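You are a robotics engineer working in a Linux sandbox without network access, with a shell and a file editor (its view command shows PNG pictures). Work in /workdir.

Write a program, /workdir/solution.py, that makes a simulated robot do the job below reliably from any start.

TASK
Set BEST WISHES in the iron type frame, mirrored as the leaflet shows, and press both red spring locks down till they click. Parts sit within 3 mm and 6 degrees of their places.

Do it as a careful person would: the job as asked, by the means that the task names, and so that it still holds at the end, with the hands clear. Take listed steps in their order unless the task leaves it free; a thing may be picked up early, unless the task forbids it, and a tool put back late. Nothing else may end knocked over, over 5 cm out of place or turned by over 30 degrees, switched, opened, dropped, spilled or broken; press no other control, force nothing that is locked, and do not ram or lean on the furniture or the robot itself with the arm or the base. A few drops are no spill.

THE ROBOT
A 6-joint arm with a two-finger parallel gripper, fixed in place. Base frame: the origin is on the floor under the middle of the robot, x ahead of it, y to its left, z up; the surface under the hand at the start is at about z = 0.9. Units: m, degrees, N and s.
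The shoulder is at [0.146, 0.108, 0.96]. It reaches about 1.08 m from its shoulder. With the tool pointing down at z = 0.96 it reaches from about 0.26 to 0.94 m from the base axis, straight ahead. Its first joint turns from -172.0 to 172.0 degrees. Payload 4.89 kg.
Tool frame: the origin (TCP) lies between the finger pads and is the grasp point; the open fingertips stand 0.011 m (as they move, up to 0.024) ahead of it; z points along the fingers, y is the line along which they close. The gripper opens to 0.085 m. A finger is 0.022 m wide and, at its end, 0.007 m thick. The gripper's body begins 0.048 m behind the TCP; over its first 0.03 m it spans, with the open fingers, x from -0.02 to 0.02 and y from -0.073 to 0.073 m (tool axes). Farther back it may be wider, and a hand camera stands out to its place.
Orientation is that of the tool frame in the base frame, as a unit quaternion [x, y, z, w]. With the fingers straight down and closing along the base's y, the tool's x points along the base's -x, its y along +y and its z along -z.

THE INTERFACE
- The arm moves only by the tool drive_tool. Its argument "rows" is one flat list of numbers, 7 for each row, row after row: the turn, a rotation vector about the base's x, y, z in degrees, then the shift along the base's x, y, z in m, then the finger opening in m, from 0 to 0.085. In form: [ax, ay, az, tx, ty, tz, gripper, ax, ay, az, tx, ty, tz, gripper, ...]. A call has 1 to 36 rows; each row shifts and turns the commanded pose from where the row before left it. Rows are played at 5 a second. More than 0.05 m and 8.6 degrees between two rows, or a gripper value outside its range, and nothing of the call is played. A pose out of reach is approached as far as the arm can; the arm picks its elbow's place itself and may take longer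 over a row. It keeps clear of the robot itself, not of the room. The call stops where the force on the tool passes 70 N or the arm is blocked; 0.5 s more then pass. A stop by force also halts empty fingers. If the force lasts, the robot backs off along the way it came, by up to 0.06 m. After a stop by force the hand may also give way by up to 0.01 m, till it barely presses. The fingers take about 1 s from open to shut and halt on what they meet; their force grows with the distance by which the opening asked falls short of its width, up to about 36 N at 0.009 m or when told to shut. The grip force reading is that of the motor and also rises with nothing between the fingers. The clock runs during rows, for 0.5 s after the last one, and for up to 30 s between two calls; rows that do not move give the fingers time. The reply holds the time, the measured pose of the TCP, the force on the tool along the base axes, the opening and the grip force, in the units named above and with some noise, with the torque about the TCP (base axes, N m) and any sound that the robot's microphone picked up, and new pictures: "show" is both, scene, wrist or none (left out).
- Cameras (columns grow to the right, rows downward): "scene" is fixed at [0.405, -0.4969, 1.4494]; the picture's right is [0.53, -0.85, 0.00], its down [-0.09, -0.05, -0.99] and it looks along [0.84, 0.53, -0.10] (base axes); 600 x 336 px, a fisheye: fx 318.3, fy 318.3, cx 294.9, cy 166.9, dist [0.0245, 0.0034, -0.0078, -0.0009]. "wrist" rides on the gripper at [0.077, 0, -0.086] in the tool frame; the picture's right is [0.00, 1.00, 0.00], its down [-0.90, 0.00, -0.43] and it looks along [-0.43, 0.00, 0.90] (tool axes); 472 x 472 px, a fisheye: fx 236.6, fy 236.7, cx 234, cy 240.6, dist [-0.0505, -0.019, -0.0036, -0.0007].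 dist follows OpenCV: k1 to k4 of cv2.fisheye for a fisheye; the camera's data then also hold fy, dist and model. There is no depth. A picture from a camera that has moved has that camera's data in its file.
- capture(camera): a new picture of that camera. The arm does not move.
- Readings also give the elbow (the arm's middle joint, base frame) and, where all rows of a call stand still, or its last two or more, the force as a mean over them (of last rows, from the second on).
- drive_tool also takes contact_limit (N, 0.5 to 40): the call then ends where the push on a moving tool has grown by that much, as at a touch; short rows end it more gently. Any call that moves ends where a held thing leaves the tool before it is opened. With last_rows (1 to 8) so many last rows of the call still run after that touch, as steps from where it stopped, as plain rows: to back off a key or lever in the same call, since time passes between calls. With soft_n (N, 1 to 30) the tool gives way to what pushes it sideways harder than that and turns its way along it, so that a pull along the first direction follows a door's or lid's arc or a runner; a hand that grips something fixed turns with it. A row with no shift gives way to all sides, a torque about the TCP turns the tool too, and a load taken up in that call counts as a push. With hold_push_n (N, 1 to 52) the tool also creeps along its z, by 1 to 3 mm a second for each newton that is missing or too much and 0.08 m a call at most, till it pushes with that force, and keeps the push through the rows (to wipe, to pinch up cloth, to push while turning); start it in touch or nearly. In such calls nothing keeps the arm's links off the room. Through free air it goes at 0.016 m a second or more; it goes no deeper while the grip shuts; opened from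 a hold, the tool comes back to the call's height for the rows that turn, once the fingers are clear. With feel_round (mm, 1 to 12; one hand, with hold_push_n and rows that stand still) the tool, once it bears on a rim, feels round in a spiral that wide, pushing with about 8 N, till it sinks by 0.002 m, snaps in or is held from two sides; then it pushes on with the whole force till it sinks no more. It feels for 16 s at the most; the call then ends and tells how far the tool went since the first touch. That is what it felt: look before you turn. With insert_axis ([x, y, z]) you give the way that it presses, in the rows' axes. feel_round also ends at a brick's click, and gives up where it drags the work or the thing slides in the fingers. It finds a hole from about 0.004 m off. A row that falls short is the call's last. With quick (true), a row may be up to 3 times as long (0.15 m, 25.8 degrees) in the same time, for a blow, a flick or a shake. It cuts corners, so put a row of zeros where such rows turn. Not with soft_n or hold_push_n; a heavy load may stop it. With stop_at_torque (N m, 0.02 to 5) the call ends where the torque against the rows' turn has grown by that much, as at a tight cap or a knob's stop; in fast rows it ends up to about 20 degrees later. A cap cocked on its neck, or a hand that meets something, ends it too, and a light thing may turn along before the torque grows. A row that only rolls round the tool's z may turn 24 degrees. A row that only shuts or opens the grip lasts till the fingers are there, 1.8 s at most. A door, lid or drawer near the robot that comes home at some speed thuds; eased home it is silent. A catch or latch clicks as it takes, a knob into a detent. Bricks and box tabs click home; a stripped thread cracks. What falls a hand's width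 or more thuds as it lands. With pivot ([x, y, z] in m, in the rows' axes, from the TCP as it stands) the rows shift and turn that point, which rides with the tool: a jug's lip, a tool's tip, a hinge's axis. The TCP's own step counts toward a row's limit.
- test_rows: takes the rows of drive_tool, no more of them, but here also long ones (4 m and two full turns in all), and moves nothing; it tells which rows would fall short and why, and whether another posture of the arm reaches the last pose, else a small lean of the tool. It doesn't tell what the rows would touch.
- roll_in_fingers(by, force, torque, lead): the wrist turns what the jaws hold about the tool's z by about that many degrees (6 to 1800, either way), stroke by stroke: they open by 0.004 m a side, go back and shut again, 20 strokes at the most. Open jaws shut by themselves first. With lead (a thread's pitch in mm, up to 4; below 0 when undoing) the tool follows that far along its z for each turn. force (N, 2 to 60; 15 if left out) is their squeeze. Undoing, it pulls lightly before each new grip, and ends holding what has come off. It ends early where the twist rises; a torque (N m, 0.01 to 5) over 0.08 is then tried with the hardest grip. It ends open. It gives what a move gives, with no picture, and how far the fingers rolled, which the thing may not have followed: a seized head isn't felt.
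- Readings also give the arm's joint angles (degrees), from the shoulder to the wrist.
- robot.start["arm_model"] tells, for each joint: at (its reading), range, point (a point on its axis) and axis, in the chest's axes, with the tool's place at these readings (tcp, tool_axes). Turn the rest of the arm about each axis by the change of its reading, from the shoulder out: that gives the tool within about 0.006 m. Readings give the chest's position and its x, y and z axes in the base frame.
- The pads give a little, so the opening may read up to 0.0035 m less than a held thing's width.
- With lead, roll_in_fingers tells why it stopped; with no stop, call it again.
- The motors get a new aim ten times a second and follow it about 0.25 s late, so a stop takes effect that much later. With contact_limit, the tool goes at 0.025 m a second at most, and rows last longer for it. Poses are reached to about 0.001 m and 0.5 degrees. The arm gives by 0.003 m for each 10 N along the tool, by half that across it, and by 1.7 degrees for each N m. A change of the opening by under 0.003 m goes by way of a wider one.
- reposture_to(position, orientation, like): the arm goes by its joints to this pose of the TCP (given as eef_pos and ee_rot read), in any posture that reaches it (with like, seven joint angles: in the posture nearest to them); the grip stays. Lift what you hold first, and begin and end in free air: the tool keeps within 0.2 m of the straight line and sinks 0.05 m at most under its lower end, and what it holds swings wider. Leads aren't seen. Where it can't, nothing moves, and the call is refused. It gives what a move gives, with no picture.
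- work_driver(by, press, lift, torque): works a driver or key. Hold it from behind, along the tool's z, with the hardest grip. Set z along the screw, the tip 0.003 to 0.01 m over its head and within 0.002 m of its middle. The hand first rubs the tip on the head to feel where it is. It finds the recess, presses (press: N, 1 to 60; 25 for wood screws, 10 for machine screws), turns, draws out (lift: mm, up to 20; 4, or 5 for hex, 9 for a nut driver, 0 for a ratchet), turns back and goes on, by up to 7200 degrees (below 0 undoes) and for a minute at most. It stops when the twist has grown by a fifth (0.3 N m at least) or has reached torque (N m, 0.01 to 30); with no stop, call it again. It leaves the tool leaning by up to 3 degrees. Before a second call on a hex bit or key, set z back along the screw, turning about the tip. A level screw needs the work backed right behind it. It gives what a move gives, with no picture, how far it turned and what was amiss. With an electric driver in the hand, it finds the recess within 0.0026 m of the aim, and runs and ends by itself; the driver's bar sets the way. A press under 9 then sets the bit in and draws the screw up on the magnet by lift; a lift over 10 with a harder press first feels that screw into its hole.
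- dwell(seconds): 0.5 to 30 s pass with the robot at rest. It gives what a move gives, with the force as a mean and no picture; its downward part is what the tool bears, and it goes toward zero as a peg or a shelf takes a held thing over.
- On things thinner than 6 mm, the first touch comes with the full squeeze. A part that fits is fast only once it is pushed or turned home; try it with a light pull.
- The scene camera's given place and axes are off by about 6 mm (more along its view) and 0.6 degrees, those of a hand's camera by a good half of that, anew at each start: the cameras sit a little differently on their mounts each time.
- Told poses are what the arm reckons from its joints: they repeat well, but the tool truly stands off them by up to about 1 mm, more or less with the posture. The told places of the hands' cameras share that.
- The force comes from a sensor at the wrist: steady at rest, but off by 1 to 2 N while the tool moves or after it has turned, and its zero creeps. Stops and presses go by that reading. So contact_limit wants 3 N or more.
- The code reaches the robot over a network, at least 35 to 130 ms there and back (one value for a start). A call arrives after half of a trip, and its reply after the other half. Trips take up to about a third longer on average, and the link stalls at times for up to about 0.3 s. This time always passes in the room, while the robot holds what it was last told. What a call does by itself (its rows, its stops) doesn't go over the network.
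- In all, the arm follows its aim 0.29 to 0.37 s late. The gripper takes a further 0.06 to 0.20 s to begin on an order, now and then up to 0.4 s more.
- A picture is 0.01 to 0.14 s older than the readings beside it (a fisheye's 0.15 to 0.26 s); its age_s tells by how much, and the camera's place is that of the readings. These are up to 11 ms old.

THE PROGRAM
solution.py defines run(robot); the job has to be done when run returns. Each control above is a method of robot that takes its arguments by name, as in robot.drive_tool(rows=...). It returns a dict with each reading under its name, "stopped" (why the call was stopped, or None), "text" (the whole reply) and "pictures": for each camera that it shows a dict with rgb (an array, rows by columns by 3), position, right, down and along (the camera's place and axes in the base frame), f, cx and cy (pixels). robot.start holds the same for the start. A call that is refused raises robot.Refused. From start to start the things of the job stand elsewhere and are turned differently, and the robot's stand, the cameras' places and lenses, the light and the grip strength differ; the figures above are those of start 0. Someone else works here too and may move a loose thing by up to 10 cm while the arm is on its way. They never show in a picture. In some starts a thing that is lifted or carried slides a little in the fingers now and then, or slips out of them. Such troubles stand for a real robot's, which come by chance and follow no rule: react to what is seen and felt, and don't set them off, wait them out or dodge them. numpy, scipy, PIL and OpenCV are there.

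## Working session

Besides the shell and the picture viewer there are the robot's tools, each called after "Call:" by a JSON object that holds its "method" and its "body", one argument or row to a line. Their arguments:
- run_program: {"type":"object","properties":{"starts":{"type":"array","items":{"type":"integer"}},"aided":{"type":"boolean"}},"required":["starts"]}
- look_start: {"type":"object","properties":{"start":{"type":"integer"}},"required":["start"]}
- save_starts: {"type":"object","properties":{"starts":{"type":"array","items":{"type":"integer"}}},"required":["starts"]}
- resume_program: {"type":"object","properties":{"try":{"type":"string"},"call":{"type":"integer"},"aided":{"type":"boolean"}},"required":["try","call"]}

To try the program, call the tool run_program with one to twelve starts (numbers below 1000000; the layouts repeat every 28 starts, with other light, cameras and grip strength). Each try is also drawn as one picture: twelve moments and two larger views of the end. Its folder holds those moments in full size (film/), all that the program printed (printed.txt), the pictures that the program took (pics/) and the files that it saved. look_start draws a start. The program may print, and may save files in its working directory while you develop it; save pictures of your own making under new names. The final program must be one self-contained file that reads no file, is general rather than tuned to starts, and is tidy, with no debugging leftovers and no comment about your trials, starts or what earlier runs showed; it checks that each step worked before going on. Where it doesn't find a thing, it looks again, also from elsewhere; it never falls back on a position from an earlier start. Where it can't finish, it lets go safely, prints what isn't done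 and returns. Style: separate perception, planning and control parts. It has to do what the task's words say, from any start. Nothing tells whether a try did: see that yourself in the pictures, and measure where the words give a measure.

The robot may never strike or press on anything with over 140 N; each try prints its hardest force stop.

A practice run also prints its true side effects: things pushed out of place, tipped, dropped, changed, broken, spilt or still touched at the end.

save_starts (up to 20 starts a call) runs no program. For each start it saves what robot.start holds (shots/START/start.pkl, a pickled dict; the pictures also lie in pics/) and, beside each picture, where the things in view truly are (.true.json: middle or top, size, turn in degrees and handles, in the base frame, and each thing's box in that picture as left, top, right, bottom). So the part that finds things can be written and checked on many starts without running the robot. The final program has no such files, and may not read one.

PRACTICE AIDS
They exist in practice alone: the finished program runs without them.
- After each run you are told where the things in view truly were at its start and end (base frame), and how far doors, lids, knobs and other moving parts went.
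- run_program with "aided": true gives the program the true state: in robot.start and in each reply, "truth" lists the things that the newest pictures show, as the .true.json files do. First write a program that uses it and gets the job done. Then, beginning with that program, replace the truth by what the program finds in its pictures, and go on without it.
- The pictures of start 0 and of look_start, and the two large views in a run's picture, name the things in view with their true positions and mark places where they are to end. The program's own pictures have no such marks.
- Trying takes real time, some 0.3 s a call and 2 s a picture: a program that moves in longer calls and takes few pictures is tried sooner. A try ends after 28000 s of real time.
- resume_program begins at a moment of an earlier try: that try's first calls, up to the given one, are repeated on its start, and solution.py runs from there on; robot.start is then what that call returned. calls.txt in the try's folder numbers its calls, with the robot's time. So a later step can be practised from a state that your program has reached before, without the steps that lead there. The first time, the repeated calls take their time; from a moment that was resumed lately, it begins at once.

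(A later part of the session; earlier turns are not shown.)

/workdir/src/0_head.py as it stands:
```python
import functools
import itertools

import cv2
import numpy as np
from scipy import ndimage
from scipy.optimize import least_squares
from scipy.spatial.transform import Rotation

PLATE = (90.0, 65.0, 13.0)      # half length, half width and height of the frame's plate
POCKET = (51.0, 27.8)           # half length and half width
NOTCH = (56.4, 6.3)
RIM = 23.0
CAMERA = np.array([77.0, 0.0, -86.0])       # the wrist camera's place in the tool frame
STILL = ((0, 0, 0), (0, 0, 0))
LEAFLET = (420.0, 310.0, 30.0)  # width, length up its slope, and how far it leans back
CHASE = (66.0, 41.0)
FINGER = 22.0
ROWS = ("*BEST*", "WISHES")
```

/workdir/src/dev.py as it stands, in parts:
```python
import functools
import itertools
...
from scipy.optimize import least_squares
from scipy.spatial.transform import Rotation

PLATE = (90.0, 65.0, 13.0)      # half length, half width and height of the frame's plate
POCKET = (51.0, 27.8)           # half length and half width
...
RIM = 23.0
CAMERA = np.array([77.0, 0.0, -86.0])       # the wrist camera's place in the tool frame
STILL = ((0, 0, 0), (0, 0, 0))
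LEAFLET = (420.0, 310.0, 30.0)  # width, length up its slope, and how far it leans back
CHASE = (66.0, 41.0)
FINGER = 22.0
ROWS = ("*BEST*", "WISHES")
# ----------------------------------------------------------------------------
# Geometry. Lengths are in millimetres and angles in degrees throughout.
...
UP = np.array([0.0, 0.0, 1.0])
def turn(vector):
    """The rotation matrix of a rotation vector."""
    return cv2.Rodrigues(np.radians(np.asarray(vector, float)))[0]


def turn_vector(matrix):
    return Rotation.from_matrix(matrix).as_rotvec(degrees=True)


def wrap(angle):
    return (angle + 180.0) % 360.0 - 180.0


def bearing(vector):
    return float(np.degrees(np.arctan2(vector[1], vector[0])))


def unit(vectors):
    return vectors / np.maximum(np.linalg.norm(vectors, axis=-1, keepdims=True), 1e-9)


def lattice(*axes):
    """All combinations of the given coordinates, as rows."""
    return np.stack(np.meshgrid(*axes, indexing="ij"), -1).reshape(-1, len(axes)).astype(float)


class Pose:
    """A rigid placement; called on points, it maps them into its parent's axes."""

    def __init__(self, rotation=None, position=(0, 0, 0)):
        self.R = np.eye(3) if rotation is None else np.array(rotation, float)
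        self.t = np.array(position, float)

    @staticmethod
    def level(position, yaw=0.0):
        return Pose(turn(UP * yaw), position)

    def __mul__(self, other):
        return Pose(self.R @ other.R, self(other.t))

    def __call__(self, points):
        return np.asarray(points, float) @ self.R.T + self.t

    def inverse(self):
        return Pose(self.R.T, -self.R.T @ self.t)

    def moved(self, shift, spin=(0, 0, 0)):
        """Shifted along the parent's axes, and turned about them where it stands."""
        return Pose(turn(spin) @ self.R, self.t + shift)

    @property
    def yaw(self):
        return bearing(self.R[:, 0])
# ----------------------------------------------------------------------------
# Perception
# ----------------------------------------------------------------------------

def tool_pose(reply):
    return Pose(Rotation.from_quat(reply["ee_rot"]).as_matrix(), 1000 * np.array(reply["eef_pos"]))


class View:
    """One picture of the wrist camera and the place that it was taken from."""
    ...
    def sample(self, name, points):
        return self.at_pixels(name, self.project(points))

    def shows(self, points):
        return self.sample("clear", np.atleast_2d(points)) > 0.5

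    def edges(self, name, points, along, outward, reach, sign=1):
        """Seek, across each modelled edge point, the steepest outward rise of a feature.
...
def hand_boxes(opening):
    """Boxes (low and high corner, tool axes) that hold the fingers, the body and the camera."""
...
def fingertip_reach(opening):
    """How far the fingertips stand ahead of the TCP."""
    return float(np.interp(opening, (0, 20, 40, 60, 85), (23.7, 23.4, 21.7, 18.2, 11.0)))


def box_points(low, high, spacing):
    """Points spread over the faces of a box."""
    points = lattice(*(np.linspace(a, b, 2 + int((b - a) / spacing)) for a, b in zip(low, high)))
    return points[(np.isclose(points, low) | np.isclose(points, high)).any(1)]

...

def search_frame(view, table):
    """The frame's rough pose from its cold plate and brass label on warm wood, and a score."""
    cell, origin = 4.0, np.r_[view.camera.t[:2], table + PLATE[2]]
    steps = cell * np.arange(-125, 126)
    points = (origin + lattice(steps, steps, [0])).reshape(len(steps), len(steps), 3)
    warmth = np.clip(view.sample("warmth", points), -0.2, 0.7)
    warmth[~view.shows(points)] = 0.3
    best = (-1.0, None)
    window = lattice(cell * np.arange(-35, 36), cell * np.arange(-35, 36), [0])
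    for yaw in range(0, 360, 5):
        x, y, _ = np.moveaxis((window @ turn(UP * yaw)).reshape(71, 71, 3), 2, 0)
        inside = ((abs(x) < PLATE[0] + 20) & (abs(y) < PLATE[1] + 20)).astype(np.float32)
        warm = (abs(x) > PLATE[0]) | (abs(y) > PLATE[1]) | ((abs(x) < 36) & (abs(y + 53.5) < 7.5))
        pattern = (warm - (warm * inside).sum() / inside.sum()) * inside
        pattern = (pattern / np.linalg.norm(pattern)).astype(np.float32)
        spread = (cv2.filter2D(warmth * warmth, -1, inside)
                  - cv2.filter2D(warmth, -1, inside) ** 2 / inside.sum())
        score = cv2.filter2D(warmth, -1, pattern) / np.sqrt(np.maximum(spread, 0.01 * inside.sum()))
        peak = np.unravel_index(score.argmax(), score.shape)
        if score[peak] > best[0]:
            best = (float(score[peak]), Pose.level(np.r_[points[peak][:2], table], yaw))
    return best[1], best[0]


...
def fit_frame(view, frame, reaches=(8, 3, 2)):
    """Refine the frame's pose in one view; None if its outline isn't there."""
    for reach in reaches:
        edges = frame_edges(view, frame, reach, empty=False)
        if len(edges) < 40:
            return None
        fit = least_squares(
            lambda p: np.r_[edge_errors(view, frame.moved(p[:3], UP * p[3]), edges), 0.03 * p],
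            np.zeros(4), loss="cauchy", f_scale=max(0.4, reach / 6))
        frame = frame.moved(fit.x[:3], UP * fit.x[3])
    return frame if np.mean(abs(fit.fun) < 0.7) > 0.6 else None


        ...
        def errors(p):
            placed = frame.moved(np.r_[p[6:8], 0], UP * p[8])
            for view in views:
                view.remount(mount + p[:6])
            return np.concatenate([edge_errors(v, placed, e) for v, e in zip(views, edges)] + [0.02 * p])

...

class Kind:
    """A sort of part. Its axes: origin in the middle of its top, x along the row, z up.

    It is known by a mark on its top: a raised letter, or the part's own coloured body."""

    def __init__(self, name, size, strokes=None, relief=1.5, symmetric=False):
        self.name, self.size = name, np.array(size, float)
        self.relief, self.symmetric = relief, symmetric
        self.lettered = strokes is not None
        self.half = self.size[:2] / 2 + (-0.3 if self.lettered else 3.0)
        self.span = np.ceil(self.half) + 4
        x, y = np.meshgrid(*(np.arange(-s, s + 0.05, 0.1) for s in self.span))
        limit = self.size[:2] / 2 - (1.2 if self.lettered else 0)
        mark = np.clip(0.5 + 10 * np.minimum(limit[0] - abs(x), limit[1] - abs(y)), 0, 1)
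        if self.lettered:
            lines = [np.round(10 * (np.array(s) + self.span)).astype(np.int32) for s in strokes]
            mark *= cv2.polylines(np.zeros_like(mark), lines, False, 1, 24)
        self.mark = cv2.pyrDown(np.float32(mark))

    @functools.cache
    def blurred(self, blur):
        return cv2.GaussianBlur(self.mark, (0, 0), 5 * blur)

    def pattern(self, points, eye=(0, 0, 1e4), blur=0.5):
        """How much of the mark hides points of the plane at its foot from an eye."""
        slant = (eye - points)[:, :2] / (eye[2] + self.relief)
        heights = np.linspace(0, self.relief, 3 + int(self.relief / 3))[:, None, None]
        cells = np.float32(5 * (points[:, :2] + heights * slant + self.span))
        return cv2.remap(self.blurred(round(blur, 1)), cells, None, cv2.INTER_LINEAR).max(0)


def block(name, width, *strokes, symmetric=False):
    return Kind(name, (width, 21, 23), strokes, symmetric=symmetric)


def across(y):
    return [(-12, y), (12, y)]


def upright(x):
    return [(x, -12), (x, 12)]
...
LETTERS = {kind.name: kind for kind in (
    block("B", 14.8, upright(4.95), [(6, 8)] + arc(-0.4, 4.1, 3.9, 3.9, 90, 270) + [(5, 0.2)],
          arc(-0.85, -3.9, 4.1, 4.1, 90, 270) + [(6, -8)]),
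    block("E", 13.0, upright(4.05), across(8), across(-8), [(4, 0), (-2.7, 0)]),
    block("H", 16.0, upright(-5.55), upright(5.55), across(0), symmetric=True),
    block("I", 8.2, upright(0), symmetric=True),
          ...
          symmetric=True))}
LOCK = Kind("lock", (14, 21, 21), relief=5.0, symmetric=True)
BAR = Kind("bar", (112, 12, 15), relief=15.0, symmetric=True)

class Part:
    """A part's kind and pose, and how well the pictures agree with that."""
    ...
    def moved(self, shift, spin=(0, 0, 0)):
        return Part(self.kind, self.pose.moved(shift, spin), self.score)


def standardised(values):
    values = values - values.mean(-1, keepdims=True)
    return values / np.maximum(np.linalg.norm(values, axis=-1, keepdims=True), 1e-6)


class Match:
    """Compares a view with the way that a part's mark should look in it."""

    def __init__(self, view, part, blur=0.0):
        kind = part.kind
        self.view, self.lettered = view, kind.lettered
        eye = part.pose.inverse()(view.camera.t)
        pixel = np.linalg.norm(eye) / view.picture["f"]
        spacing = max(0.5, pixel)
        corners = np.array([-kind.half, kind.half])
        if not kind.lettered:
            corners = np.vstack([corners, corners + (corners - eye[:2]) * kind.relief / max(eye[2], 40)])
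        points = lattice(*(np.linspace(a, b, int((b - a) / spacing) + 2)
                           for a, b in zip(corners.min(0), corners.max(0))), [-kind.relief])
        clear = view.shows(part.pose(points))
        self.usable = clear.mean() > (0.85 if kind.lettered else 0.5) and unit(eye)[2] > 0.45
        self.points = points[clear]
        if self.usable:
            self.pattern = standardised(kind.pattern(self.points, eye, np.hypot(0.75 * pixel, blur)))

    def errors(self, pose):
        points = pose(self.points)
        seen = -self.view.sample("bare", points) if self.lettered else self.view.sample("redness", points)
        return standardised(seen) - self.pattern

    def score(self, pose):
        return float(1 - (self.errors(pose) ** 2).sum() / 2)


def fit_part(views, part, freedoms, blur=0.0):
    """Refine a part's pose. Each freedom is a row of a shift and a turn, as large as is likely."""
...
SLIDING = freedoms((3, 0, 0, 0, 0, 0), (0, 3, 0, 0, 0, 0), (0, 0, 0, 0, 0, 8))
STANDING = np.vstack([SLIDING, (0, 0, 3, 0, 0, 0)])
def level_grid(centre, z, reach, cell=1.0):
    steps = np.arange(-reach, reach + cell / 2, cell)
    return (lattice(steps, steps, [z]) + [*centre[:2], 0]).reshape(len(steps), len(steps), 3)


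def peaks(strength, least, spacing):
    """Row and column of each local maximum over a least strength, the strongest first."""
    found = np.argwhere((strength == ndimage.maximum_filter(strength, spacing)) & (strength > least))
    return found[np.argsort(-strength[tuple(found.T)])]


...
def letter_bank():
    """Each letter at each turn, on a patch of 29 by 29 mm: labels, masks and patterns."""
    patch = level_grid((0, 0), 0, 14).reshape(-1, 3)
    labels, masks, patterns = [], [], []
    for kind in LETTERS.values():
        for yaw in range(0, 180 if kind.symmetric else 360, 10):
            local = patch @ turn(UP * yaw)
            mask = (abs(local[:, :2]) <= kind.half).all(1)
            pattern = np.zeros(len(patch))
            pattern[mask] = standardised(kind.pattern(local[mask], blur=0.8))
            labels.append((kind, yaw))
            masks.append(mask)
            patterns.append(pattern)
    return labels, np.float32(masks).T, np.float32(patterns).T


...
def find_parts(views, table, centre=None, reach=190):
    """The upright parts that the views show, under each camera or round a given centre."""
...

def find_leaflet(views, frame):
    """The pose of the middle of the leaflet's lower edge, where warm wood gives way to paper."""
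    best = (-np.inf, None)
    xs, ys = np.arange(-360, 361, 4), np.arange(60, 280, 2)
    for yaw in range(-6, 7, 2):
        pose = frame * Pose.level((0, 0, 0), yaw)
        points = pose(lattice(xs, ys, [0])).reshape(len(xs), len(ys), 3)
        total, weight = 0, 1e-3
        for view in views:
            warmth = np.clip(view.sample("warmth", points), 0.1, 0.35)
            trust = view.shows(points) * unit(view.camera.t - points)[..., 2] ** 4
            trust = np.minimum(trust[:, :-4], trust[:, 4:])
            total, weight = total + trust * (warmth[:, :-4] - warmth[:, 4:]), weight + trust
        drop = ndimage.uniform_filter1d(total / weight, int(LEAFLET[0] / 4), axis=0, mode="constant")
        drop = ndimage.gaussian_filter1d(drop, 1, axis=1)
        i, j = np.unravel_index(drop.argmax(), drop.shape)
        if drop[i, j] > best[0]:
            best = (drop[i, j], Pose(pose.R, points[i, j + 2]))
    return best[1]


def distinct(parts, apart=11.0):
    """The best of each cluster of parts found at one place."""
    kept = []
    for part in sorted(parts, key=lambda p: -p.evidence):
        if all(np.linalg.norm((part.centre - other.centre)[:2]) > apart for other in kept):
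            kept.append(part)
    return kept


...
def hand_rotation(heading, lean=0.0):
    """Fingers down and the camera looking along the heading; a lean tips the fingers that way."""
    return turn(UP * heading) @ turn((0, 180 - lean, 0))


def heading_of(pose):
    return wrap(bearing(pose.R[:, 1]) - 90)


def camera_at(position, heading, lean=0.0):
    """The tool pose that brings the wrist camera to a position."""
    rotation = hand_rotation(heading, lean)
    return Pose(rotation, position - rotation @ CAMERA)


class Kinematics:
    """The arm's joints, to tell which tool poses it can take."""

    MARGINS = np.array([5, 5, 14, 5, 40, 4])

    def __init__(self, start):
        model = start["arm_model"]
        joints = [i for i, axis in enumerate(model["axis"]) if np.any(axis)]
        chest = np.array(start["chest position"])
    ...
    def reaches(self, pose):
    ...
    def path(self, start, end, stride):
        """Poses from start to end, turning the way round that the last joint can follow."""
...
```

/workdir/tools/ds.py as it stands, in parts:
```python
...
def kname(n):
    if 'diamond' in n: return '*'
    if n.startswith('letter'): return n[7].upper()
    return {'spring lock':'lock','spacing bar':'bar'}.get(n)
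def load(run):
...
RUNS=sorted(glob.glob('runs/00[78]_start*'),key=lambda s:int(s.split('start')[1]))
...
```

View /workdir/v/a.png

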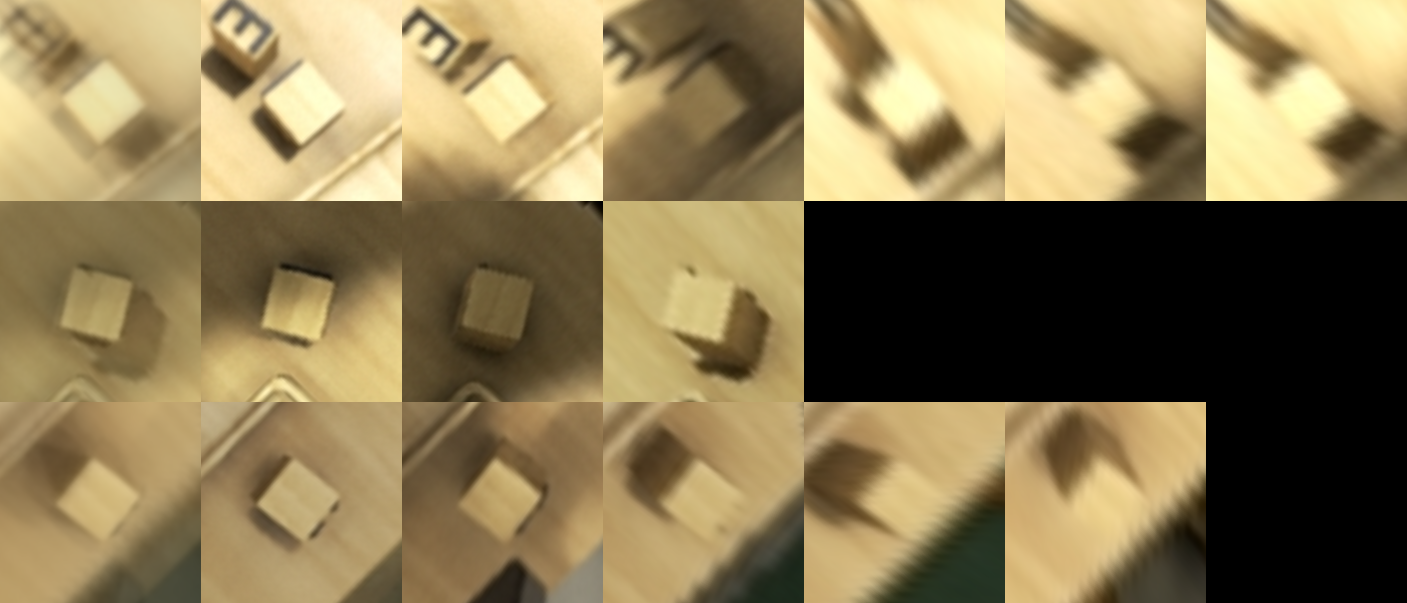

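```bash
cd /workdir && cat > /tmp/ly.py <<'E'
def side_kernels(half, yaw):
    """For each side of a level rectangle, its outward direction and a kernel that averages along it."""
    local = (level_grid((0, 0), 0, 17) @ turn(UP * yaw))[..., :2]
    for axis, side in itertools.product((0, 1), (-1, 1)):
        line = (np.clip(1 - abs(local[..., axis] - side * half[axis]), 0, 1)
                * np.clip(half[1 - axis] - 1 - abs(local[..., 1 - axis]), 0, 1))
        yield side * turn(UP * yaw)[:2, axis], np.float32(line / line.sum())


def find_plain_faces(views, grid, half):
    """Poses and strengths of rectangles on a level grid that are brighter than all round them."""
    slopes, weight = np.zeros((2, *grid.shape[:2]), np.float32), 0.05
    for view in views:
        trust = cv2.erode(np.float32(view.shows(grid)), np.ones((5, 5))) * unit(view.camera.t - grid)[..., 2] ** 5
        light = cv2.GaussianBlur(np.log(np.maximum(view.sample("light", grid), 4)), (0, 0), 0.8)
        slopes += trust * np.clip(np.gradient(light), -0.06, 0.06)
        weight = weight + trust
    slopes = np.float32(slopes / weight)
    yaws = np.arange(0, 90 if abs(half[0] - half[1]) < 0.5 else 180, 7.5)
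    strength = np.array([np.prod([np.maximum(cv2.filter2D(-np.tensordot(np.float32(outward), slopes, 1), -1, kernel), 0)
                                  for outward, kernel in side_kernels(half, yaw)], 0) ** 0.25 for yaw in yaws])
    return [(Pose.level(grid[i, j], yaws[strength[:, i, j].argmax()]), float(strength[:, i, j].max()))
            for i, j in peaks(strength.max(0), 0.006, 15)]
E
cat > tools/t9.py <<'E'
import sys; sys.path.insert(0,'tools')
from ds import *
exec(open('/tmp/ly.py').read())
for run in RUNS[:8]:
    V,F,T=load(run); tp=[t for t in T if kname(t['name']) and t['tilt']>5]
    z=1000*tp[0]['foot_top_z'][1] if tp else 914
    t0=time.time(); R=find_plain_faces(V,level_grid(F((0,0,0)),z,420),(10.5,10.75)); o=[]
    for p,s in R:
        q=F.inverse()(p.t)
        if not(-340<q[0]<400 and -260<q[1]<270): continue
        d=[(np.linalg.norm(1000*np.array(t['centre'][:2])-p.t[:2]),t) for t in T if kname(t['name'])]; d,t=min(d,key=lambda a:a[0])
        o.append('%.3f %s'%(s,(kname(t['name'])+('!' if t['tilt']>5 else '')+' %.1f'%d) if d<15 else q[:2].astype(int).tolist()))
    print(run[9:],'%.1fs'%(time.time()-t0),o[:7])
E
OMP_NUM_THREADS=1 python tools/t9.py
```

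```text
start0 4.9s ['0.065 E! 1.0', '0.030 [-26, -50]', '0.029 [-316, -87]', '0.024 [-240, 30]', '0.024 [-96, 168]', '0.024 [22, 243]', '0.022 [137, 169]']
start1 5.1s ['0.066 T! 1.7', '0.030 [-27, -50]', '0.027 * 2.6', '0.026 [318, -242]', '0.026 [-26, 235]', '0.025 [-206, 257]', '0.024 [26, -50]']
start2 5.1s ['0.035 [-27, -50]', '0.027 [180, 200]', '0.027 [57, 176]', '0.026 [26, -50]', '0.026 [-12, -50]', '0.026 [127, 167]', '0.026 * 1.8']
start3 5.1s ['0.035 [182, 210]', '0.030 [231, 176]', '0.028 [-27, -51]', '0.025 [77, 249]', '0.025 [-130, 233]', '0.024 [-53, 174]', '0.024 [44, 258]']
start4 5.1s ['0.074 S! 1.8', '0.031 [-26, -50]', '0.027 [28, 231]', '0.025 E 6.4', '0.025 [-8, 231]', '0.024 [154, 195]', '0.024 [137, 193]']
start5 4.6s ['0.027 [-196, 196]', '0.025 [163, 197]', '0.025 [128, 191]', '0.025 [-27, -51]', '0.024 [167, 208]', '0.024 [-139, 222]', '0.022 [5, 234]']
start7 3.3s ['0.029 [246, 93]', '0.029 [-26, -50]', '0.027 [-311, -79]', '0.027 [174, 200]', '0.023 [-315, -90]', '0.022 [148, 200]', '0.021 [5, 176]']
start8 3.6s ['0.030 [-26, -50]', '0.028 [56, 175]', '0.028 [-16, 237]', '0.026 [179, 201]', '0.026 [166, 201]', '0.024 [5, 176]', '0.024 [-198, 262]']
```

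```bash
cd /workdir && mkdir -p old && cp -r src old/src_ctx2 && python - <<'E'
import re
def sub(path, a, b):
    s=open(path).read(); assert s.count(a)==1,(path,a,s.count(a)); open(path,'w').write(s.replace(a,b))
sub('src/0_head.py','from scipy.spatial.transform','from scipy.spatial import ConvexHull\nfrom scipy.spatial.transform')
# geometry
sub('src/a_geometry.py','def lattice(','''def towards(angle):
    return turn(UP * angle)[:, 0]


def apart(first, second):
    """The level distance between two points."""
    return float(np.linalg.norm((first - second)[:2]))


def lattice(''')
# frame
sub('src/c_frame.py','''        inside = ((abs(x) < PLATE[0] + 20) & (abs(y) < PLATE[1] + 20)).astype(np.float32)
''','''        inside = np.float32((abs(x) < PLATE[0] + 20) & (abs(y) < PLATE[1] + 20)
                            & (empty | (abs(x) > CHASE[0]) | (abs(y) > CHASE[1])))
''')
sub('src/c_frame.py','def search_frame(view, table):','def search_frame(view, table, empty=True):')
sub('src/c_frame.py','''    return frame if np.mean(abs(fit.fun) < 0.7) > 0.6 else None''','''    fitting = abs(fit.fun[:len(edges)]) < 0.7
    on_ends = abs(edges[:, 0]) == PLATE[0]
    return frame if fitting.mean() > 0.6 and (fitting & on_ends).sum() > 8 else None''')
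s=open('src/d_parts.py').read()
a=s.index('class Kind:'); b=s.index('def block(')
s=s[:a]+'''class Kind:
    """A sort of part. Its axes: origin in the middle of its top, x along the row, z up.

    It is known by a mark that reaches down from its top: a raised letter, or a red body."""

    def __init__(self, name, size, relief, strokes=(), symmetric=True):
        self.name, self.size = name, np.array(size, float)
        self.relief, self.symmetric, self.lettered = relief, symmetric, bool(strokes)
        self.half = self.size[:2] / 2 - 0.3
        self.span = np.ceil(self.half) + 4
        self.strokes = strokes

    @functools.cache
    def letter(self, blur):
        x, y = np.meshgrid(*(np.arange(-s, s + 0.05, 0.1) for s in self.span))
        face = np.clip(0.5 + 10 * (np.minimum(self.half[0] - abs(x), self.half[1] - abs(y)) - 0.9), 0, 1)
        lines = [np.round(10 * (np.array(s) + self.span)).astype(np.int32) for s in self.strokes]
        ink = face * cv2.polylines(np.zeros_like(face), lines, False, 1, 24)
        return cv2.GaussianBlur(cv2.pyrDown(np.float32(ink)), (0, 0), 5 * blur)

    def ink(self, points, eye=(0, 0, 1e4), blur=0.5):
        """How much the raised letter hides points of the block's shoulder from an eye."""
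        slant = (eye - points)[:, :2] / (eye[2] + self.relief)
        heights = np.linspace(0, self.relief, 3)[:, None, None]
        cells = np.float32(5 * (points[:, :2] + heights * slant + self.span))
        return cv2.remap(self.letter(round(blur, 1)), cells, None, cv2.INTER_LINEAR).max(0)

    def pattern(self, eye, spacing, blur):
        """Points on and round the mark, and how much of it an eye sees at each."""
        if self.lettered:
            points = lattice(*(np.linspace(-h, h, int(2 * h / spacing) + 2) for h in self.half), [-self.relief])
            return points, self.ink(points, eye, blur)
        half = np.r_[self.size[:2], self.relief] / 2
        middle = -UP * half[2]
        sideways = unit(np.cross(eye - middle, (1, 0, 0)))
        axes = np.array([np.cross(sideways, unit(eye - middle)), sideways, unit(eye - middle)])
        corners = lattice(*zip(-half, half)) @ axes.T
        outline = corners[:, :2] / (1 - corners[:, 2:] / np.linalg.norm(eye - middle))
        flat = lattice(*(np.arange(a - 3, b + 3, spacing) for a, b in zip(outline.min(0), outline.max(0))))
        lines = ConvexHull(outline).equations
        outside = (flat @ lines[:, :2].T + lines[:, 2]).max(1)
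        return middle + flat[outside < 3] @ axes[:2], 0.5 - 0.5 * np.tanh(0.85 * outside[outside < 3] / blur)


'''+s[b:]
s=s.replace("return Kind(name, (width, 21, 23), strokes, symmetric=symmetric)","return Kind(name, (width, 21, 23), 1.5, strokes, symmetric)")
s=s.replace('LOCK = Kind("lock", (14, 21, 21), relief=5.0, symmetric=True)','LOCK = Kind("lock", (14, 21, 21), 5.0)').replace('BAR = Kind("bar", (112, 12, 15), relief=15.0, symmetric=True)','BAR = Kind("bar", (112, 12, 15), 15.0)')
s=s.replace("kind.pattern(local[mask], blur=0.8)","kind.ink(local[mask], blur=0.8)")
a=s.index('class Match:'); b=s.index('    def errors(self, pose):')
s=s[:a]+'''class Match:
    """Compares a view with the way that a part's mark should look in it."""

    def __init__(self, view, part, blur=0.0):
        self.view, self.lettered = view, part.kind.lettered
        eye = part.pose.inverse()(view.camera.t)
        pixel = np.linalg.norm(eye) / view.picture["f"]
        facing = unit(eye) if self.lettered else unit(view.camera.t - part.pose.t)
        self.usable = facing[2] > 0.45
        if self.usable:
            points, pattern = part.kind.pattern(eye, max(0.5, pixel), np.hypot(0.75 * pixel, blur))
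            clear = view.shows(part.pose(points))
            self.usable = clear.mean() > (0.85 if self.lettered else 0.5)
        if self.usable:
            self.points, self.pattern = points[clear], standardised(pattern[clear])

'''+s[b:]
s=s.replace('''    @property
    def evidence(self):''','''    @property
    def tumbles(self):
        """How many quarter turns it takes to stand the part up."""
        return round(1 - self.pose.R[2, 2])

    def reach(self, direction):
        """How far the part extends from its centre along a direction."""
        return float(abs(direction @ self.pose.R) @ self.kind.size / 2)

    @property
    def evidence(self):''')
s=s.replace('''    def moved(self, shift, spin=(0, 0, 0)):
        return Part(self.kind, self.pose.moved(shift, spin), self.score)
''','''    def moved(self, shift, spin=(0, 0, 0)):
        return Part(self.kind, self.pose.moved(shift, spin), self.score)

    def within(self, parent):
        return Part(self.kind, parent * self.pose, self.score)


def part_at(kind, rotation, centre, score=0.0):
    return Part(kind, Pose(rotation, centre + rotation[:, 2] * kind.size[2] / 2), score)
''')
s=s.replace("def distinct(parts, apart=11.0):","def distinct(parts):").replace("if all(np.linalg.norm((part.centre - other.centre)[:2]) > apart for other in kept):","if all(apart(part.centre, other.centre) > 11 for other in kept):")
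s=s.replace('def find_leaflet(','''def side_kernels(half, yaw):
    """For each side of a level rectangle, its outward direction and a kernel that averages along it."""
    local = (level_grid((0, 0), 0, 17) @ turn(UP * yaw))[..., :2]
    for axis, side in itertools.product((0, 1), (-1, 1)):
        line = (np.clip(1 - abs(local[..., axis] - side * half[axis]), 0, 1)
                * np.clip(half[1 - axis] - 1 - abs(local[..., 1 - axis]), 0, 1))
        yield np.float32(side * turn(UP * yaw)[:2, axis]), np.float32(line / line.sum())


def find_plain_faces(views, grid, half, step):
    """Poses and contrasts of rectangles on a level grid that are brighter than all round them."""
    slopes, weight = np.zeros((2, *grid.shape[:2]), np.float32), 0.05
    for view in views:
        trust = cv2.erode(np.float32(view.shows(grid)), np.ones((5, 5))) * unit(view.camera.t - grid)[..., 2] ** 5
        light = cv2.GaussianBlur(np.log(np.maximum(view.sample("light", grid), 4)), (0, 0), 0.8)
        slopes += trust * np.clip(np.gradient(light), -0.06, 0.06)
        weight = weight + trust
    slopes, yaws = np.float32(slopes / weight), np.arange(0, 90 if np.ptp(half) < 0.5 else 180, step)
    contrast = np.array([np.prod([np.maximum(cv2.filter2D(-np.tensordot(outward, slopes, 1), -1, kernel), 0)
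                                  for outward, kernel in side_kernels(half, yaw)], 0) ** 0.25 for yaw in yaws])
    return [(Pose.level(grid[i, j], yaws[contrast[:, i, j].argmax()]), float(contrast[:, i, j].max()))
            for i, j in peaks(contrast.max(0), 0.035, 15)]


TURNS = np.round(Rotation.create_group("O").as_matrix())
ON_SIDE, ON_END, ON_FACE = turn((0, 90, 0)), turn((90, 0, 0)), turn((180, 0, 0))


def find_lying_blocks(views, kind, rests, feet, centre, reach):
    """Blocks of a kind's size that rest with plain wood on top; their letters are not read yet."""
    found = []
    for rest, foot in itertools.product(rests, feet):
        half = abs(rest) @ (kind.size - UP * kind.relief) / 2
        height = abs(rest[2]) @ kind.size
        grid = level_grid(centre, foot + height, reach)
        for face, contrast in find_plain_faces(views, grid, half[:2], 7.5 if reach > 50 else 2.5):
            found.append(part_at(kind, face.R @ rest, face.t - UP * height / 2, 5 * contrast))
    return distinct(found)


def read_lying_block(views, block):
    """The block as its letter shows it to lie; as it was if no view shows a letter."""
    guesses = [part_at(kind, block.pose.R @ rotation, block.centre)
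               for kind in LETTERS.values() for rotation in TURNS]
    guesses = [g for g in guesses if g.tumbles == 1 and all(
        abs(g.reach(axis) - block.reach(axis)) < 1.6 for axis in block.pose.R.T)]
    fits = [fit_part(views, fit_part(views, guess, STANDING, blur=1), STANDING) for guess in guesses]
    fits = [f for f in fits if f.score > READ and np.linalg.norm(f.centre - block.centre) < 4]
    return max(fits, key=lambda f: f.evidence, default=block)


def find_leaflet(''')
open('src/d_parts.py','w').write(s)
sub('src/0_head.py','FINGER = 22.0\n','FINGER = 22.0\nREAD = 0.7                      # the least score of a mark that counts as seen\n')
E
cat > src/f_plan.py <<'E'


def layout():
    """The parts in the leaflet's order, each with its pose in the frame."""
    slots, ends = [Part(BAR, Pose.level((0, 0, PLATE[2] + BAR.size[2])))], []
    for side, text in zip((1, -1), ROWS):
        x, y = -POCKET[0], side * (POCKET[1] + BAR.size[1] / 2) / 2
        for kind in (LETTERS[name] for name in reversed(text)):
            slots.append(Part(kind, Pose.level((x + kind.size[0] / 2, y, PLATE[2] + kind.size[2]))))
            x += kind.size[0]
        ends.append(Part(LOCK, Pose.level(((x + POCKET[0]) / 2, y, PLATE[2] + LOCK.size[2]))))
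    return slots + ends


def box_distance(points, box):
    """How far the nearest of some points is from a box; below zero inside it."""
    pose, low, high = box
    local = pose.inverse()(points)
    outside = np.maximum(low - local, local - high)
    return float((np.linalg.norm(np.maximum(outside, 0), axis=1) + np.minimum(outside.max(1), 0)).min())


@functools.cache
def hand_points(opening):
    return np.vstack([box_points(low, high, 4 if high[2] > 0 else 14) for low, high in hand_boxes(opening)])


class Bench:
    """What is known of the work place: the table's height, the frame, the leaflet and the parts."""

    def __init__(self):
        self.table = 900.0
        self.frame = None
        self.origin = None      # where the frame was first found; the work area lies round that
        self.leaflet = None
        self.loose = []
        self.seated = []        # with their poses in the frame

    def leaflet_gap(self, points):
        if self.leaflet is None:
            return np.inf
        width, length, lean = LEAFLET
        page = self.leaflet * Pose(turn((-lean, 0, 0)))
        return box_distance(points, (page, (-width / 2 - 6, -5, -80), (width / 2 + 6, 150, length)))

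    def low_obstacles(self, ignore):
        boxes = [(self.frame, (-PLATE[0], -PLATE[1], 0), PLATE)]
        for axis, side in itertools.product((0, 1), (-1, 1)):
            low, high = [-CHASE[0], -CHASE[1], 0], [*CHASE, RIM]
            low[axis], high[axis] = sorted((side * POCKET[axis], side * CHASE[axis]))
            boxes.append((self.frame, low, high))
        others = [p for p in self.loose if ignore is None or apart(p.centre, ignore.centre) > 1]
        return boxes + [part.box for part in others + [slot.within(self.frame) for slot in self.seated]]

    def clearance(self, tool, opening, ignore=None):
        """The room between the hand at a pose and everything else."""
        points = tool(hand_points(round(opening)))
        low = points[points[:, 2] < self.table + 60]
        gaps = [self.leaflet_gap(points) - 6]
        if len(low):
            behind_tips = (tool.t - low) @ tool.R[:, 2] > 25
            gaps.append(np.min(low[:, 2] - self.table - np.where(behind_tips, TRAY_RIM, -5)))
            gaps += [box_distance(low, box) for box in self.low_obstacles(ignore)]
        return min(gaps)

    def could_be_loose(self, part):
        """Whether a find lies in the work area, and is neither print on the leaflet nor set already."""
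        x, y, _ = self.origin.inverse()(part.centre)
        return (abs(x) < 500 and abs(y) < 350 and self.leaflet_gap(part.centre[None]) > 2
                and all(apart(part.centre, self.frame(slot.centre)) > 6 for slot in self.seated))

    def note(self, parts):
        """Take in new finds; they replace what was believed to be in their places."""
        parts = [part for part in parts if self.could_be_loose(part)]
        self.loose = parts + [p for p in self.loose if all(apart(p.centre, q.centre) > 11 for q in parts)]

    def note_lying(self, blocks):
        """Take in unread blocks where nothing else is known to be."""
        self.note([b for b in blocks if all(apart(b.centre, p.centre) > 16 for p in self.loose)
                   and apart(b.centre, self.frame((0, -53, 0))) > 38])

    def forget(self, part):
        self.loose = [p for p in self.loose if apart(p.centre, part.centre) > 1]

    def stock(self, kind):
        return [part for part in self.loose if part.kind is kind]


class Grasp:
    """The fingers round a part: closing along a level direction, with their tips at a point."""

    def __init__(self, part, rotation, tips):
        self.part, self.width = part, 2 * part.reach(rotation[:, 1])
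        self.opening = self.width + 11
        self.tool = Pose(rotation, part.centre + tips - rotation[:, 2] * fingertip_reach(self.width))
        self.hold = part.within(self.tool.inverse())


def backed_off(tool, height):
    """The tool some height higher, on a line between the vertical and its own axis."""
    way = UP - tool.R[:, 2]
    return tool.moved(way * height / way[2])


def tip_level(part, rotation, up, depth):
    """Where the fingertips stand along the up of a resting part, so that they miss the ground."""
    half = part.reach(up)
    return up * max(half - depth, FINGER / 2 * abs(rotation[:, 0] @ up) + 1.8 - half)


def setting_grasps(part):
    """Grasps of an upright part that leave its foot and its left side free for the frame."""
    overhang, depth = (0, 9) if part.kind is BAR else (FINGER / 2 + 1 - part.kind.size[0] / 2, 7)
    for twin in (part, part.moved(0, UP * 180))[:1 + part.kind.symmetric]:
        for heading in (twin.pose.yaw, twin.pose.yaw + 180):
            rotation = hand_rotation(heading)
            yield Grasp(twin, rotation, twin.pose.R[:, 0] * overhang + tip_level(twin, rotation, UP, depth))


def headings_round(part):
    """The hand's headings at which the fingers close on two opposite sides of a resting part."""
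    return [bearing(side * axis) - 90 for axis, size in zip(part.pose.R.T, part.kind.size)
            for side in (1, -1) if abs(axis[2]) < 0.5 and size < 60]


def lifting_grasps(part, lean):
    for heading, offset in itertools.product(headings_round(part), (0, -6, 6)):
        rotation = hand_rotation(heading, lean)
        along = towards(heading) * (offset + 5 * np.tan(np.radians(lean)))
        yield Grasp(part, rotation, along + tip_level(part, rotation, UP, 10))


def tumbling_grasps(part, lean, final_lean):
    """Grasps that bring a part a quarter turn nearer to standing if the hand's lean is changed."""
    for heading in headings_round(part):
        rotation = hand_rotation(heading, lean)
        final_up = rotation @ hand_rotation(heading, final_lean)[2]
        if (final_up - UP) @ part.pose.R[:, 2] > 0.5:
            yield Grasp(part, rotation, sum(tip_level(part, rotation, up, 14) for up in (UP, final_up)))


class Planner:
    """Chooses view points, grasps, places to put parts down and the ways between them."""

    LEANS = (0, -15, 15, -30, 28, -42, 40, -52)
    TUMBLES = ((-50, 40), (40, -50), (-55, 35), (35, -55))

    def __init__(self, kinematics, bench):
        self.kinematics, self.bench = kinematics, bench
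        self.obstructed = []    # tool poses that the hand could not get to

    def free(self, tool, opening, room):
        return self.bench.clearance(tool, opening) > room and self.kinematics.reaches(tool)

    def lookout(self, target, eye, heading):
        """A tool pose with the target in sight, and the camera as near to an eye point as can be."""
        inward = unit((self.kinematics.points[0] - eye) * [1, 1, 0])
        swings = (0, 30, -30, 60, -60, 90, -90, 120, -120, 150, -150, 180)
        for pull, lean, swing in itertools.product((0, 25, 50, 80, 120, 170, 240), (0, -20, 20), swings):
            tool = camera_at(eye + pull * inward, heading + swing, lean)
            if in_sight(tool, target) and self.free(tool, 85, 8):
                return tool
        return None

    def route(self, start, goal, opening, load):
        """Waypoints up to a safe height, across and down, with a detour if that is needed."""
        def raised(tool):
            lowest = tool(hand_points(round(opening)))[:, 2].min()
            if load:
                held = load.within(tool)
                lowest = min(lowest, held.centre[2] - held.reach(UP))
            return tool.moved(UP * max(0, self.bench.table + HEADROOM - lowest))

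        def passable(waypoints):
            poses = [p for a, b in itertools.pairwise(waypoints) for p in self.kinematics.path(a, b, 40)]
            return all(self.free(pose, opening, 2) for pose in poses[:-1])

        first, last = raised(start), raised(goal)
        detours = [[]]
        if self.bench.origin:
            back = [t.moved(-self.bench.origin.R[:, 1] * max(0, self.bench.origin.inverse()(t.t)[1]))
                    for t in (first, last)]
            hub = self.bench.origin((0, -60, 120))
            detours += [back, [Pose(first.R, hub), Pose(last.R, hub)],
                        [back[0], Pose(first.R, hub), Pose(last.R, hub), back[1]]]
        detour = next((d for d in detours if passable([first, *d, last])), detours[-1])
        return [first, *detour, last, goal]

    def room(self, tool, opening, part):
        """The hand's clearance on its way in to a tool pose; below zero if it cannot go there."""
        if any(np.linalg.norm(tool.t - other.t) < 3 and np.trace(tool.R.T @ other.R) > 2.95
               for other in self.obstructed):
            return -1.0
        gap = min(self.bench.clearance(backed_off(tool, height), opening, part) for height in (0, 8, 30))
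        if gap > 0 and not all(self.kinematics.reaches(backed_off(tool, height)) for height in (0, 45)):
            return -1.0
        return gap

    def best_grasp(self, grasps, hand, least):
        """The grasp with the most room, up to plenty, and then with the least turn of the hand."""
        rated = [(self.room(g.tool, g.opening, g.part), g) for g in grasps]
        costs = [(abs(wrap(heading_of(g.tool) - heading_of(hand))) / 90 - min(room, 6), g)
                 for room, g in rated if room > least]
        return min(costs, key=lambda pair: pair[0])[1] if costs else None

    def rest_for(self, hold, lean, hand):
        """The tool pose that stands a held part on a bare spot in front of the frame."""
        bench = self.bench
        spots = bench.origin(lattice((0, -35, 35, -70, 70), (-120, -155, -190), [0]))
        others = [p for p in bench.loose if apart(p.centre, hand(hold.centre)) > 1]
        crowding = [sum(max(0, 55 + p.reach(unit(s - p.centre)) - apart(s, p.centre)) for p in others)
                    + 100 * (box_distance(s[None], bench.low_obstacles(None)[0]) < 35) for s in spots]
        headings = bench.origin.yaw + np.arange(0, 360, 180 if hold.kind is BAR else 45)
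        for index in np.argsort(crowding, kind="stable"):
            for heading in sorted(headings, key=lambda h: abs(wrap(h - heading_of(hand)))):
                held = hold.within(Pose(hand_rotation(heading, lean)))
                tool = Pose(hand_rotation(heading, lean), spots[index] + UP * held.reach(UP) - held.centre)
                if self.room(tool, 45, hold.within(hand)) > 4:
                    return tool
        return None

    def transfer(self, parts, slot, hand):
        """A grasp of one of the parts, and where to put that down; None there stands for the frame."""
        for least in (2.0, 0.5):
            for part in parts:
                grasp = not part.tumbles and self.best_grasp(
                    (g for g in setting_grasps(part)
                     if self.kinematics.reaches(self.bench.frame * slot.pose * g.hold.pose.inverse())), hand, least)
                if grasp:
                    return grasp, None
            for part in parts:
                options = [(lifting_grasps(part, lean), lean) for lean in self.LEANS]
                if part.tumbles and (part.score > READ or self.is_laid_out(part)):
                    options[:0] = [(tumbling_grasps(part, *leans), leans[1]) for leans in self.TUMBLES]
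                for grasps, final_lean in options:
                    grasp = self.best_grasp(grasps, hand, least)
                    rest = grasp and self.rest_for(grasp.hold, final_lean, grasp.tool)
                    if rest:
                        return grasp, rest
        return None, None

    def is_laid_out(self, part):
        x, y, _ = self.bench.origin.inverse()(part.centre)
        return abs(x) < 80 and -200 < y < -110
E
python - <<'E'
def sub(path, a, b):
    s=open(path).read(); assert s.count(a)==1,(path,a,s.count(a)); open(path,'w').write(s.replace(a,b))
sub('/workdir/src/e_kinematics.py','class Kinematics:','''def in_sight(tool, point):
    """Whether the wrist camera sees a point well, past the fingers."""
    ray = unit(tool.inverse()(point) - CAMERA)
    return ray @ CAMERA_AXIS > 0.64 and ray[0] > -0.66 * ray[2]


class Kinematics:''')
sub('/workdir/src/0_head.py','STILL =','CAMERA_AXIS = np.array([-0.43, 0.0, 0.90])\nTRAY_RIM = 11.0\nHEADROOM = 43.0\nSTILL =')
E
cat > src/g_arm.py <<'E'


# ----------------------------------------------------------------------------
# Control
# ----------------------------------------------------------------------------

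class Slip(Exception):
    """The held part has left the fingers."""


class Bump(Exception):
    """The robot stopped in what should have been free air."""


class Failure(Exception):
    """The job cannot be taken any further."""


class Arm:
    """Moves of the tool in the base frame, and what the robot tells of them."""

    def __init__(self, robot):
        self.robot, self.reply = robot, robot.start
        self.kinematics = Kinematics(robot.start)
        self.opening = 85.0
        self.mount = View(robot.start).mount
        self.load = None        # the held part, in the tool's axes
        self.clicks = 0

    @property
    def pose(self):
        return tool_pose(self.reply)

    @property
    def width(self):
        return 1000 * self.reply["grip_width"]

    def play(self, steps, **options):
        """Play (turn, shift) steps; tells whether the robot stopped on the way."""
        rows = [[*spin, *np.divide(shift, 1000), self.opening / 1000] for spin, shift in steps]
        for first in range(0, len(rows), 36):
            self.reply = self.robot.drive_tool(rows=np.ravel(rows[first:first + 36]).tolist(), **options)
            self.clicks += any(word in str(self.reply.get("heard")) for word in ("snap", "click"))
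            if self.load and self.width < 2 * self.load.reach((0, 1, 0)) - 4:
                raise Slip
            if self.reply["stopped"]:
                return True
        return False

    def follow(self, poses, stride, rest=0, **options):
        track = [self.pose]
        for pose in poses:
            if np.linalg.norm(pose.t - track[-1].t) > 0.05 or np.trace(pose.R.T @ track[-1].R) < 2.99999:
                track += self.kinematics.path(track[-1], pose, stride)
        steps = [(turn_vector(b.R @ a.R.T), b.t - a.t) for a, b in itertools.pairwise(track)]
        return self.play(steps + [STILL] * rest, **options)

    def move(self, *poses, rest=0):
        if self.follow(poses, 40, rest):
            self.play([STILL])
            raise Bump(self.reply["stopped"])

    def shift(self, shift, rest=0):
        self.move(self.pose.moved(shift), rest=rest)

    def feel(self, goal, force, stride=2.0):
        """Move gently to a pose; tells whether the tool met something."""
        return self.follow([goal], stride, contact_limit=force)

    def steer(self, goal, across):
        """Settle at a pose, most exactly along one direction."""
        for _ in range(8):
            error = goal.t - self.pose.t
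            if (abs(error @ across) < 0.25 and np.linalg.norm(error[:2]) < 1.0
                    and abs(wrap(goal.yaw - self.pose.yaw)) < 0.4):
                return
            self.move(goal, rest=1)

    def grip(self, opening):
        self.opening = opening
        self.play([STILL])

    def release(self, opening):
        self.load = None
        self.grip(opening)

    def look(self):
        self.reply = {**self.reply, **self.robot.capture(camera="wrist")}
        return View(self.reply, self.mount)
E
cat > src/h_job.py <<'E'


class Scout:
    """Takes the camera round and keeps the bench up to date."""

    OVERVIEWS = ((520, -150, -30), (520, 100, 10), (450, -380, -60), (680, -100, -30),
                 (400, -50, -20), (600, 250, 20), (620, -350, -45))
    CALIBRATION = ((-70, 0, 210, 0), (-30, 70, 190, 0), (30, -60, 200, 90), (-60, -70, 170, 90),
                   (70, 20, 190, 180), (10, 75, 180, 270), (-60, -60, 170, 20))

    def __init__(self, arm, bench, planner):
        self.arm, self.bench, self.planner = arm, bench, planner

    def travel(self, goal, rest=0):
        arm = self.arm
        arm.move(*self.planner.route(arm.pose, goal, max(arm.opening, arm.width), arm.load), rest=rest)

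    def view_from(self, tool):
        self.travel(tool, rest=2)
        return self.arm.look()

    def views_of(self, target, offsets, heading):
        """Views of a point with the camera offset from it: ahead, to the left and up."""
        tools = [self.planner.lookout(target, target + turn(UP * heading) @ offset, heading) for offset in offsets]
        return [self.view_from(tool) for tool in tools if tool]

    def find_frame(self):
        """Look about till the frame is in sight, and make sure of it from straight above."""
        bench, empty = self.bench, not self.bench.seated
        overviews = [Pose(hand_rotation(heading), (x, y, bench.table + 320)) for x, y, heading in self.OVERVIEWS]
        if bench.frame:
            overviews.insert(0, camera_at(bench.frame((-40, 0, 240)), bench.frame.yaw))
        views = (self.view_from(tool) for tool in overviews)
        for view in itertools.chain([] if bench.frame else [self.arm.look()], views):
            guess, score = search_frame(view, bench.table, empty)
            above = camera_at(guess((-50, 0, 220)), guess.yaw)
            if score > 0.78 and self.arm.kinematics.reaches(above):
                view = self.view_from(above)
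                guess, score = search_frame(view, bench.table, empty)
                frame = score > 0.75 and fit_frame(view, guess, (12, 6, 3, 2))
                if frame:
                    bench.frame = Pose.level((*frame.t[:2], bench.table), frame.yaw)
                    return
        raise Failure("the frame is nowhere in sight")

    def sight_frame(self, view):
        """Refresh the frame's pose from a view over it; tells whether it was still there."""
        frame = fit_frame(view, self.bench.frame)
        if frame is None or apart(frame.t, self.bench.frame.t) > 4:
            self.find_frame()
            return False
        self.bench.frame = Pose.level((*frame.t[:2], self.bench.table), frame.yaw)
        return True

    def gauge_table(self):
        """Touch the floor of the frame's pocket with the fingertips."""
        arm, bench = self.arm, self.bench
        floor = Pose(hand_rotation(bench.frame.yaw), bench.frame((0, 0, PLATE[2] + fingertip_reach(0))))
        arm.opening = 0
        self.travel(floor.moved(UP * 25), rest=2)
        if arm.feel(floor.moved(-UP * 7), 4) and arm.pose.t[2] < floor.t[2] + 7:
            bench.table += arm.pose.t[2] - floor.t[2]
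            bench.frame.t[2] = bench.table
        arm.shift(UP * 40)
        arm.opening = 85

    def calibrate(self):
        """Find how the camera sits on the hand; gives the views taken for it."""
        bench = self.bench
        for _ in range(3):
            self.find_frame()
            bench.origin = bench.frame
            bench.leaflet = bench.origin * Pose.level((0, 155, 0))
            self.gauge_table()
            tools = [camera_at(bench.frame(place), bench.frame.yaw + heading) for *place, heading in self.CALIBRATION]
            views = [self.view_from(tool) for tool in tools if self.arm.kinematics.reaches(tool)]
            if all(fit_frame(view, bench.frame, (12, 4, 2)) for view in (views[0], views[-1])):
                mount, frame, residual = calibrate(views, bench.frame)
                if residual < 0.35:
                    self.arm.mount, bench.frame, bench.origin = mount, frame, frame
                    return views
        raise Failure("the views of the frame do not agree")

    def survey(self, xs, ys, views=()):
        """Look down from a lattice of places over the work area."""
        bench, views = self.bench, list(views)
        for row, y in enumerate(ys):
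            for x in xs[::-1 if row % 2 else 1]:
                views += self.views_of(bench.origin((x, y + 60, 0)), [(-60, 0, 200)], bench.origin.yaw + 90)
        if not bench.seated:
            bench.leaflet = find_leaflet(views, bench.origin)
        bench.note(find_parts(views, bench.table))
        return views

    def seek_lying(self, views, kind, rests, centre, reach):
        bench = self.bench
        feet = [bench.table, bench.table + TRAY_FLOOR]
        if apart(centre, bench.frame.t) < 150 and reach < 200:
            feet += [bench.table + PLATE[2], bench.table + RIM]
        if kind.lettered:
            bench.note_lying(find_lying_blocks(views, kind, rests, feet, centre, reach))

    def take_stock(self, slots, views):
        """Survey the work area; where a kind is short of standing blocks, look for lying ones."""
        views = self.survey((-230, -60, 110, 280), (-200, -110, -10, 80), views)
        for kind, needed in collections.Counter(slot.kind for slot in slots).items():
            if sum(part.score > 0.83 for part in self.bench.stock(kind)) < needed:
                self.seek_lying(views, kind, [ON_SIDE], self.bench.origin.t, 450)

    def search_round(self, kind, centre):
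        """Look for a part that has left its place."""
        bench, known = self.bench, len(self.bench.stock(kind))
        self.arm.opening = 85
        centre = np.r_[centre[:2], bench.table]
        views = self.views_of(centre, ((-110, -70, 190), (-110, 70, 190), (10, 70, 190), (10, -70, 190)),
                              heading_of(self.arm.pose))
        bench.note(find_parts(views, bench.table, centre, 170))
        if len(bench.stock(kind)) <= known:
            self.seek_lying(views, kind, [ON_SIDE, ON_END, ON_FACE], centre, 170)

    def search_all(self, kind, thoroughness):
        """Look everywhere for a kind of part, from other places each time."""
        self.arm.opening = 85
        shift = (50, -40, 0)[thoroughness % 3]
        views = self.survey(np.arange(-300, 400, 130) + shift, np.arange(-230, 131, 90) - shift / 2)
        if not self.bench.stock(kind):
            self.seek_lying(views, kind, [ON_SIDE, ON_END, ON_FACE], self.bench.origin.t, 480)

    def examine(self, part, heading):
        """Look closely at a part and its neighbours; gives what is found in its place."""
        bench = self.bench
        self.arm.opening = 60
        views = self.views_of(part.centre, ((-35, 30, 175), (-77, 0, 145)), heading)
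        bench.forget(part)
        bench.note(find_parts(views, bench.table, part.centre, 60))
        if part.tumbles and all(apart(p.centre, part.centre) > 11 for p in bench.loose):
            self.examine_lying(part, views)
        return next((p for p in bench.loose if apart(p.centre, part.centre) < 11), None)

    def examine_lying(self, block, views):
        """Look at a lying block's sides, one after the other, till its letter shows."""
        foot = block.centre[2] - block.reach(UP)
        found = find_lying_blocks(views, block.kind, [ON_SIDE, ON_END, ON_FACE], [foot], block.centre, 35)
        found = [b for b in found if apart(b.centre, block.centre) < 8]
        if not found:
            return
        letter_side = bearing(-block.pose.R[:, 2]) if block.score > READ else heading_of(self.arm.pose)
        block = found[0]
        for heading in sorted(headings_round(block), key=lambda h: abs(wrap(h - letter_side))):
            views = views + self.views_of(block.centre, ((-125, -25, 125), (-125, 25, 125)), heading)
            block = read_lying_block(views, block)
            if block.score > READ:
                break
        self.bench.note([block])


class Compositor:
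    """Does the job: fetches each part, seats it in the frame and presses the locks."""

    HOVER = 27.0        # a part's height over its seat where it clears all else in the frame
    NUDGES = ((0, 0), (0, 0.6), (0, -0.6), (0.6, 0), (-0.6, 0), (0, 1.2), (0, -1.2))

    def __init__(self, robot):
        self.arm, self.bench = Arm(robot), Bench()
        self.planner = Planner(self.arm.kinematics, self.bench)
        self.scout = Scout(self.arm, self.bench, self.planner)
        self.slots = layout()
        self.locked = []

    def work(self):
        self.scout.take_stock(self.slots, self.scout.calibrate())
        for slot in self.slots:
            self.fill(slot)
        for slot in self.slots[-2:]:
            self.press(slot)
        self.proof()

    def fill(self, slot):
        """Keep fetching parts of a slot's kind till one sits in it."""
        searches = 0
        for _ in range(30):
            if not self.bench.stock(slot.kind):
                if searches == 3:
                    raise Failure(f"no {slot.kind.name} is to be found")
                self.scout.search_all(slot.kind, searches)
                searches += 1
                continue
            try:
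                self.fetch(slot)
            except (Slip, Bump):
                self.recover(slot.kind)
            if slot in self.bench.seated:
                return
        raise Failure(f"the {slot.kind.name} would not go into its place")

    def fetch(self, slot):
        """Take one part a step further: into the frame, or to where it can be gripped for that."""
        arm, planner = self.arm, self.planner
        parts = sorted(self.bench.stock(slot.kind), key=lambda p: (p.score < 0.83, p.tumbles, -p.score))
        grasp, _ = planner.transfer(parts, slot, arm.pose)
        believed = grasp.part if grasp else parts[0]
        part = self.scout.examine(believed, heading_of(grasp.tool if grasp else arm.pose))
        if part is None:
            self.scout.search_round(slot.kind, believed.centre)
        elif part.kind is slot.kind and np.linalg.norm(part.centre - believed.centre) < 4:
            grasp, rest = planner.transfer([part], slot, arm.pose)
            if grasp is None:
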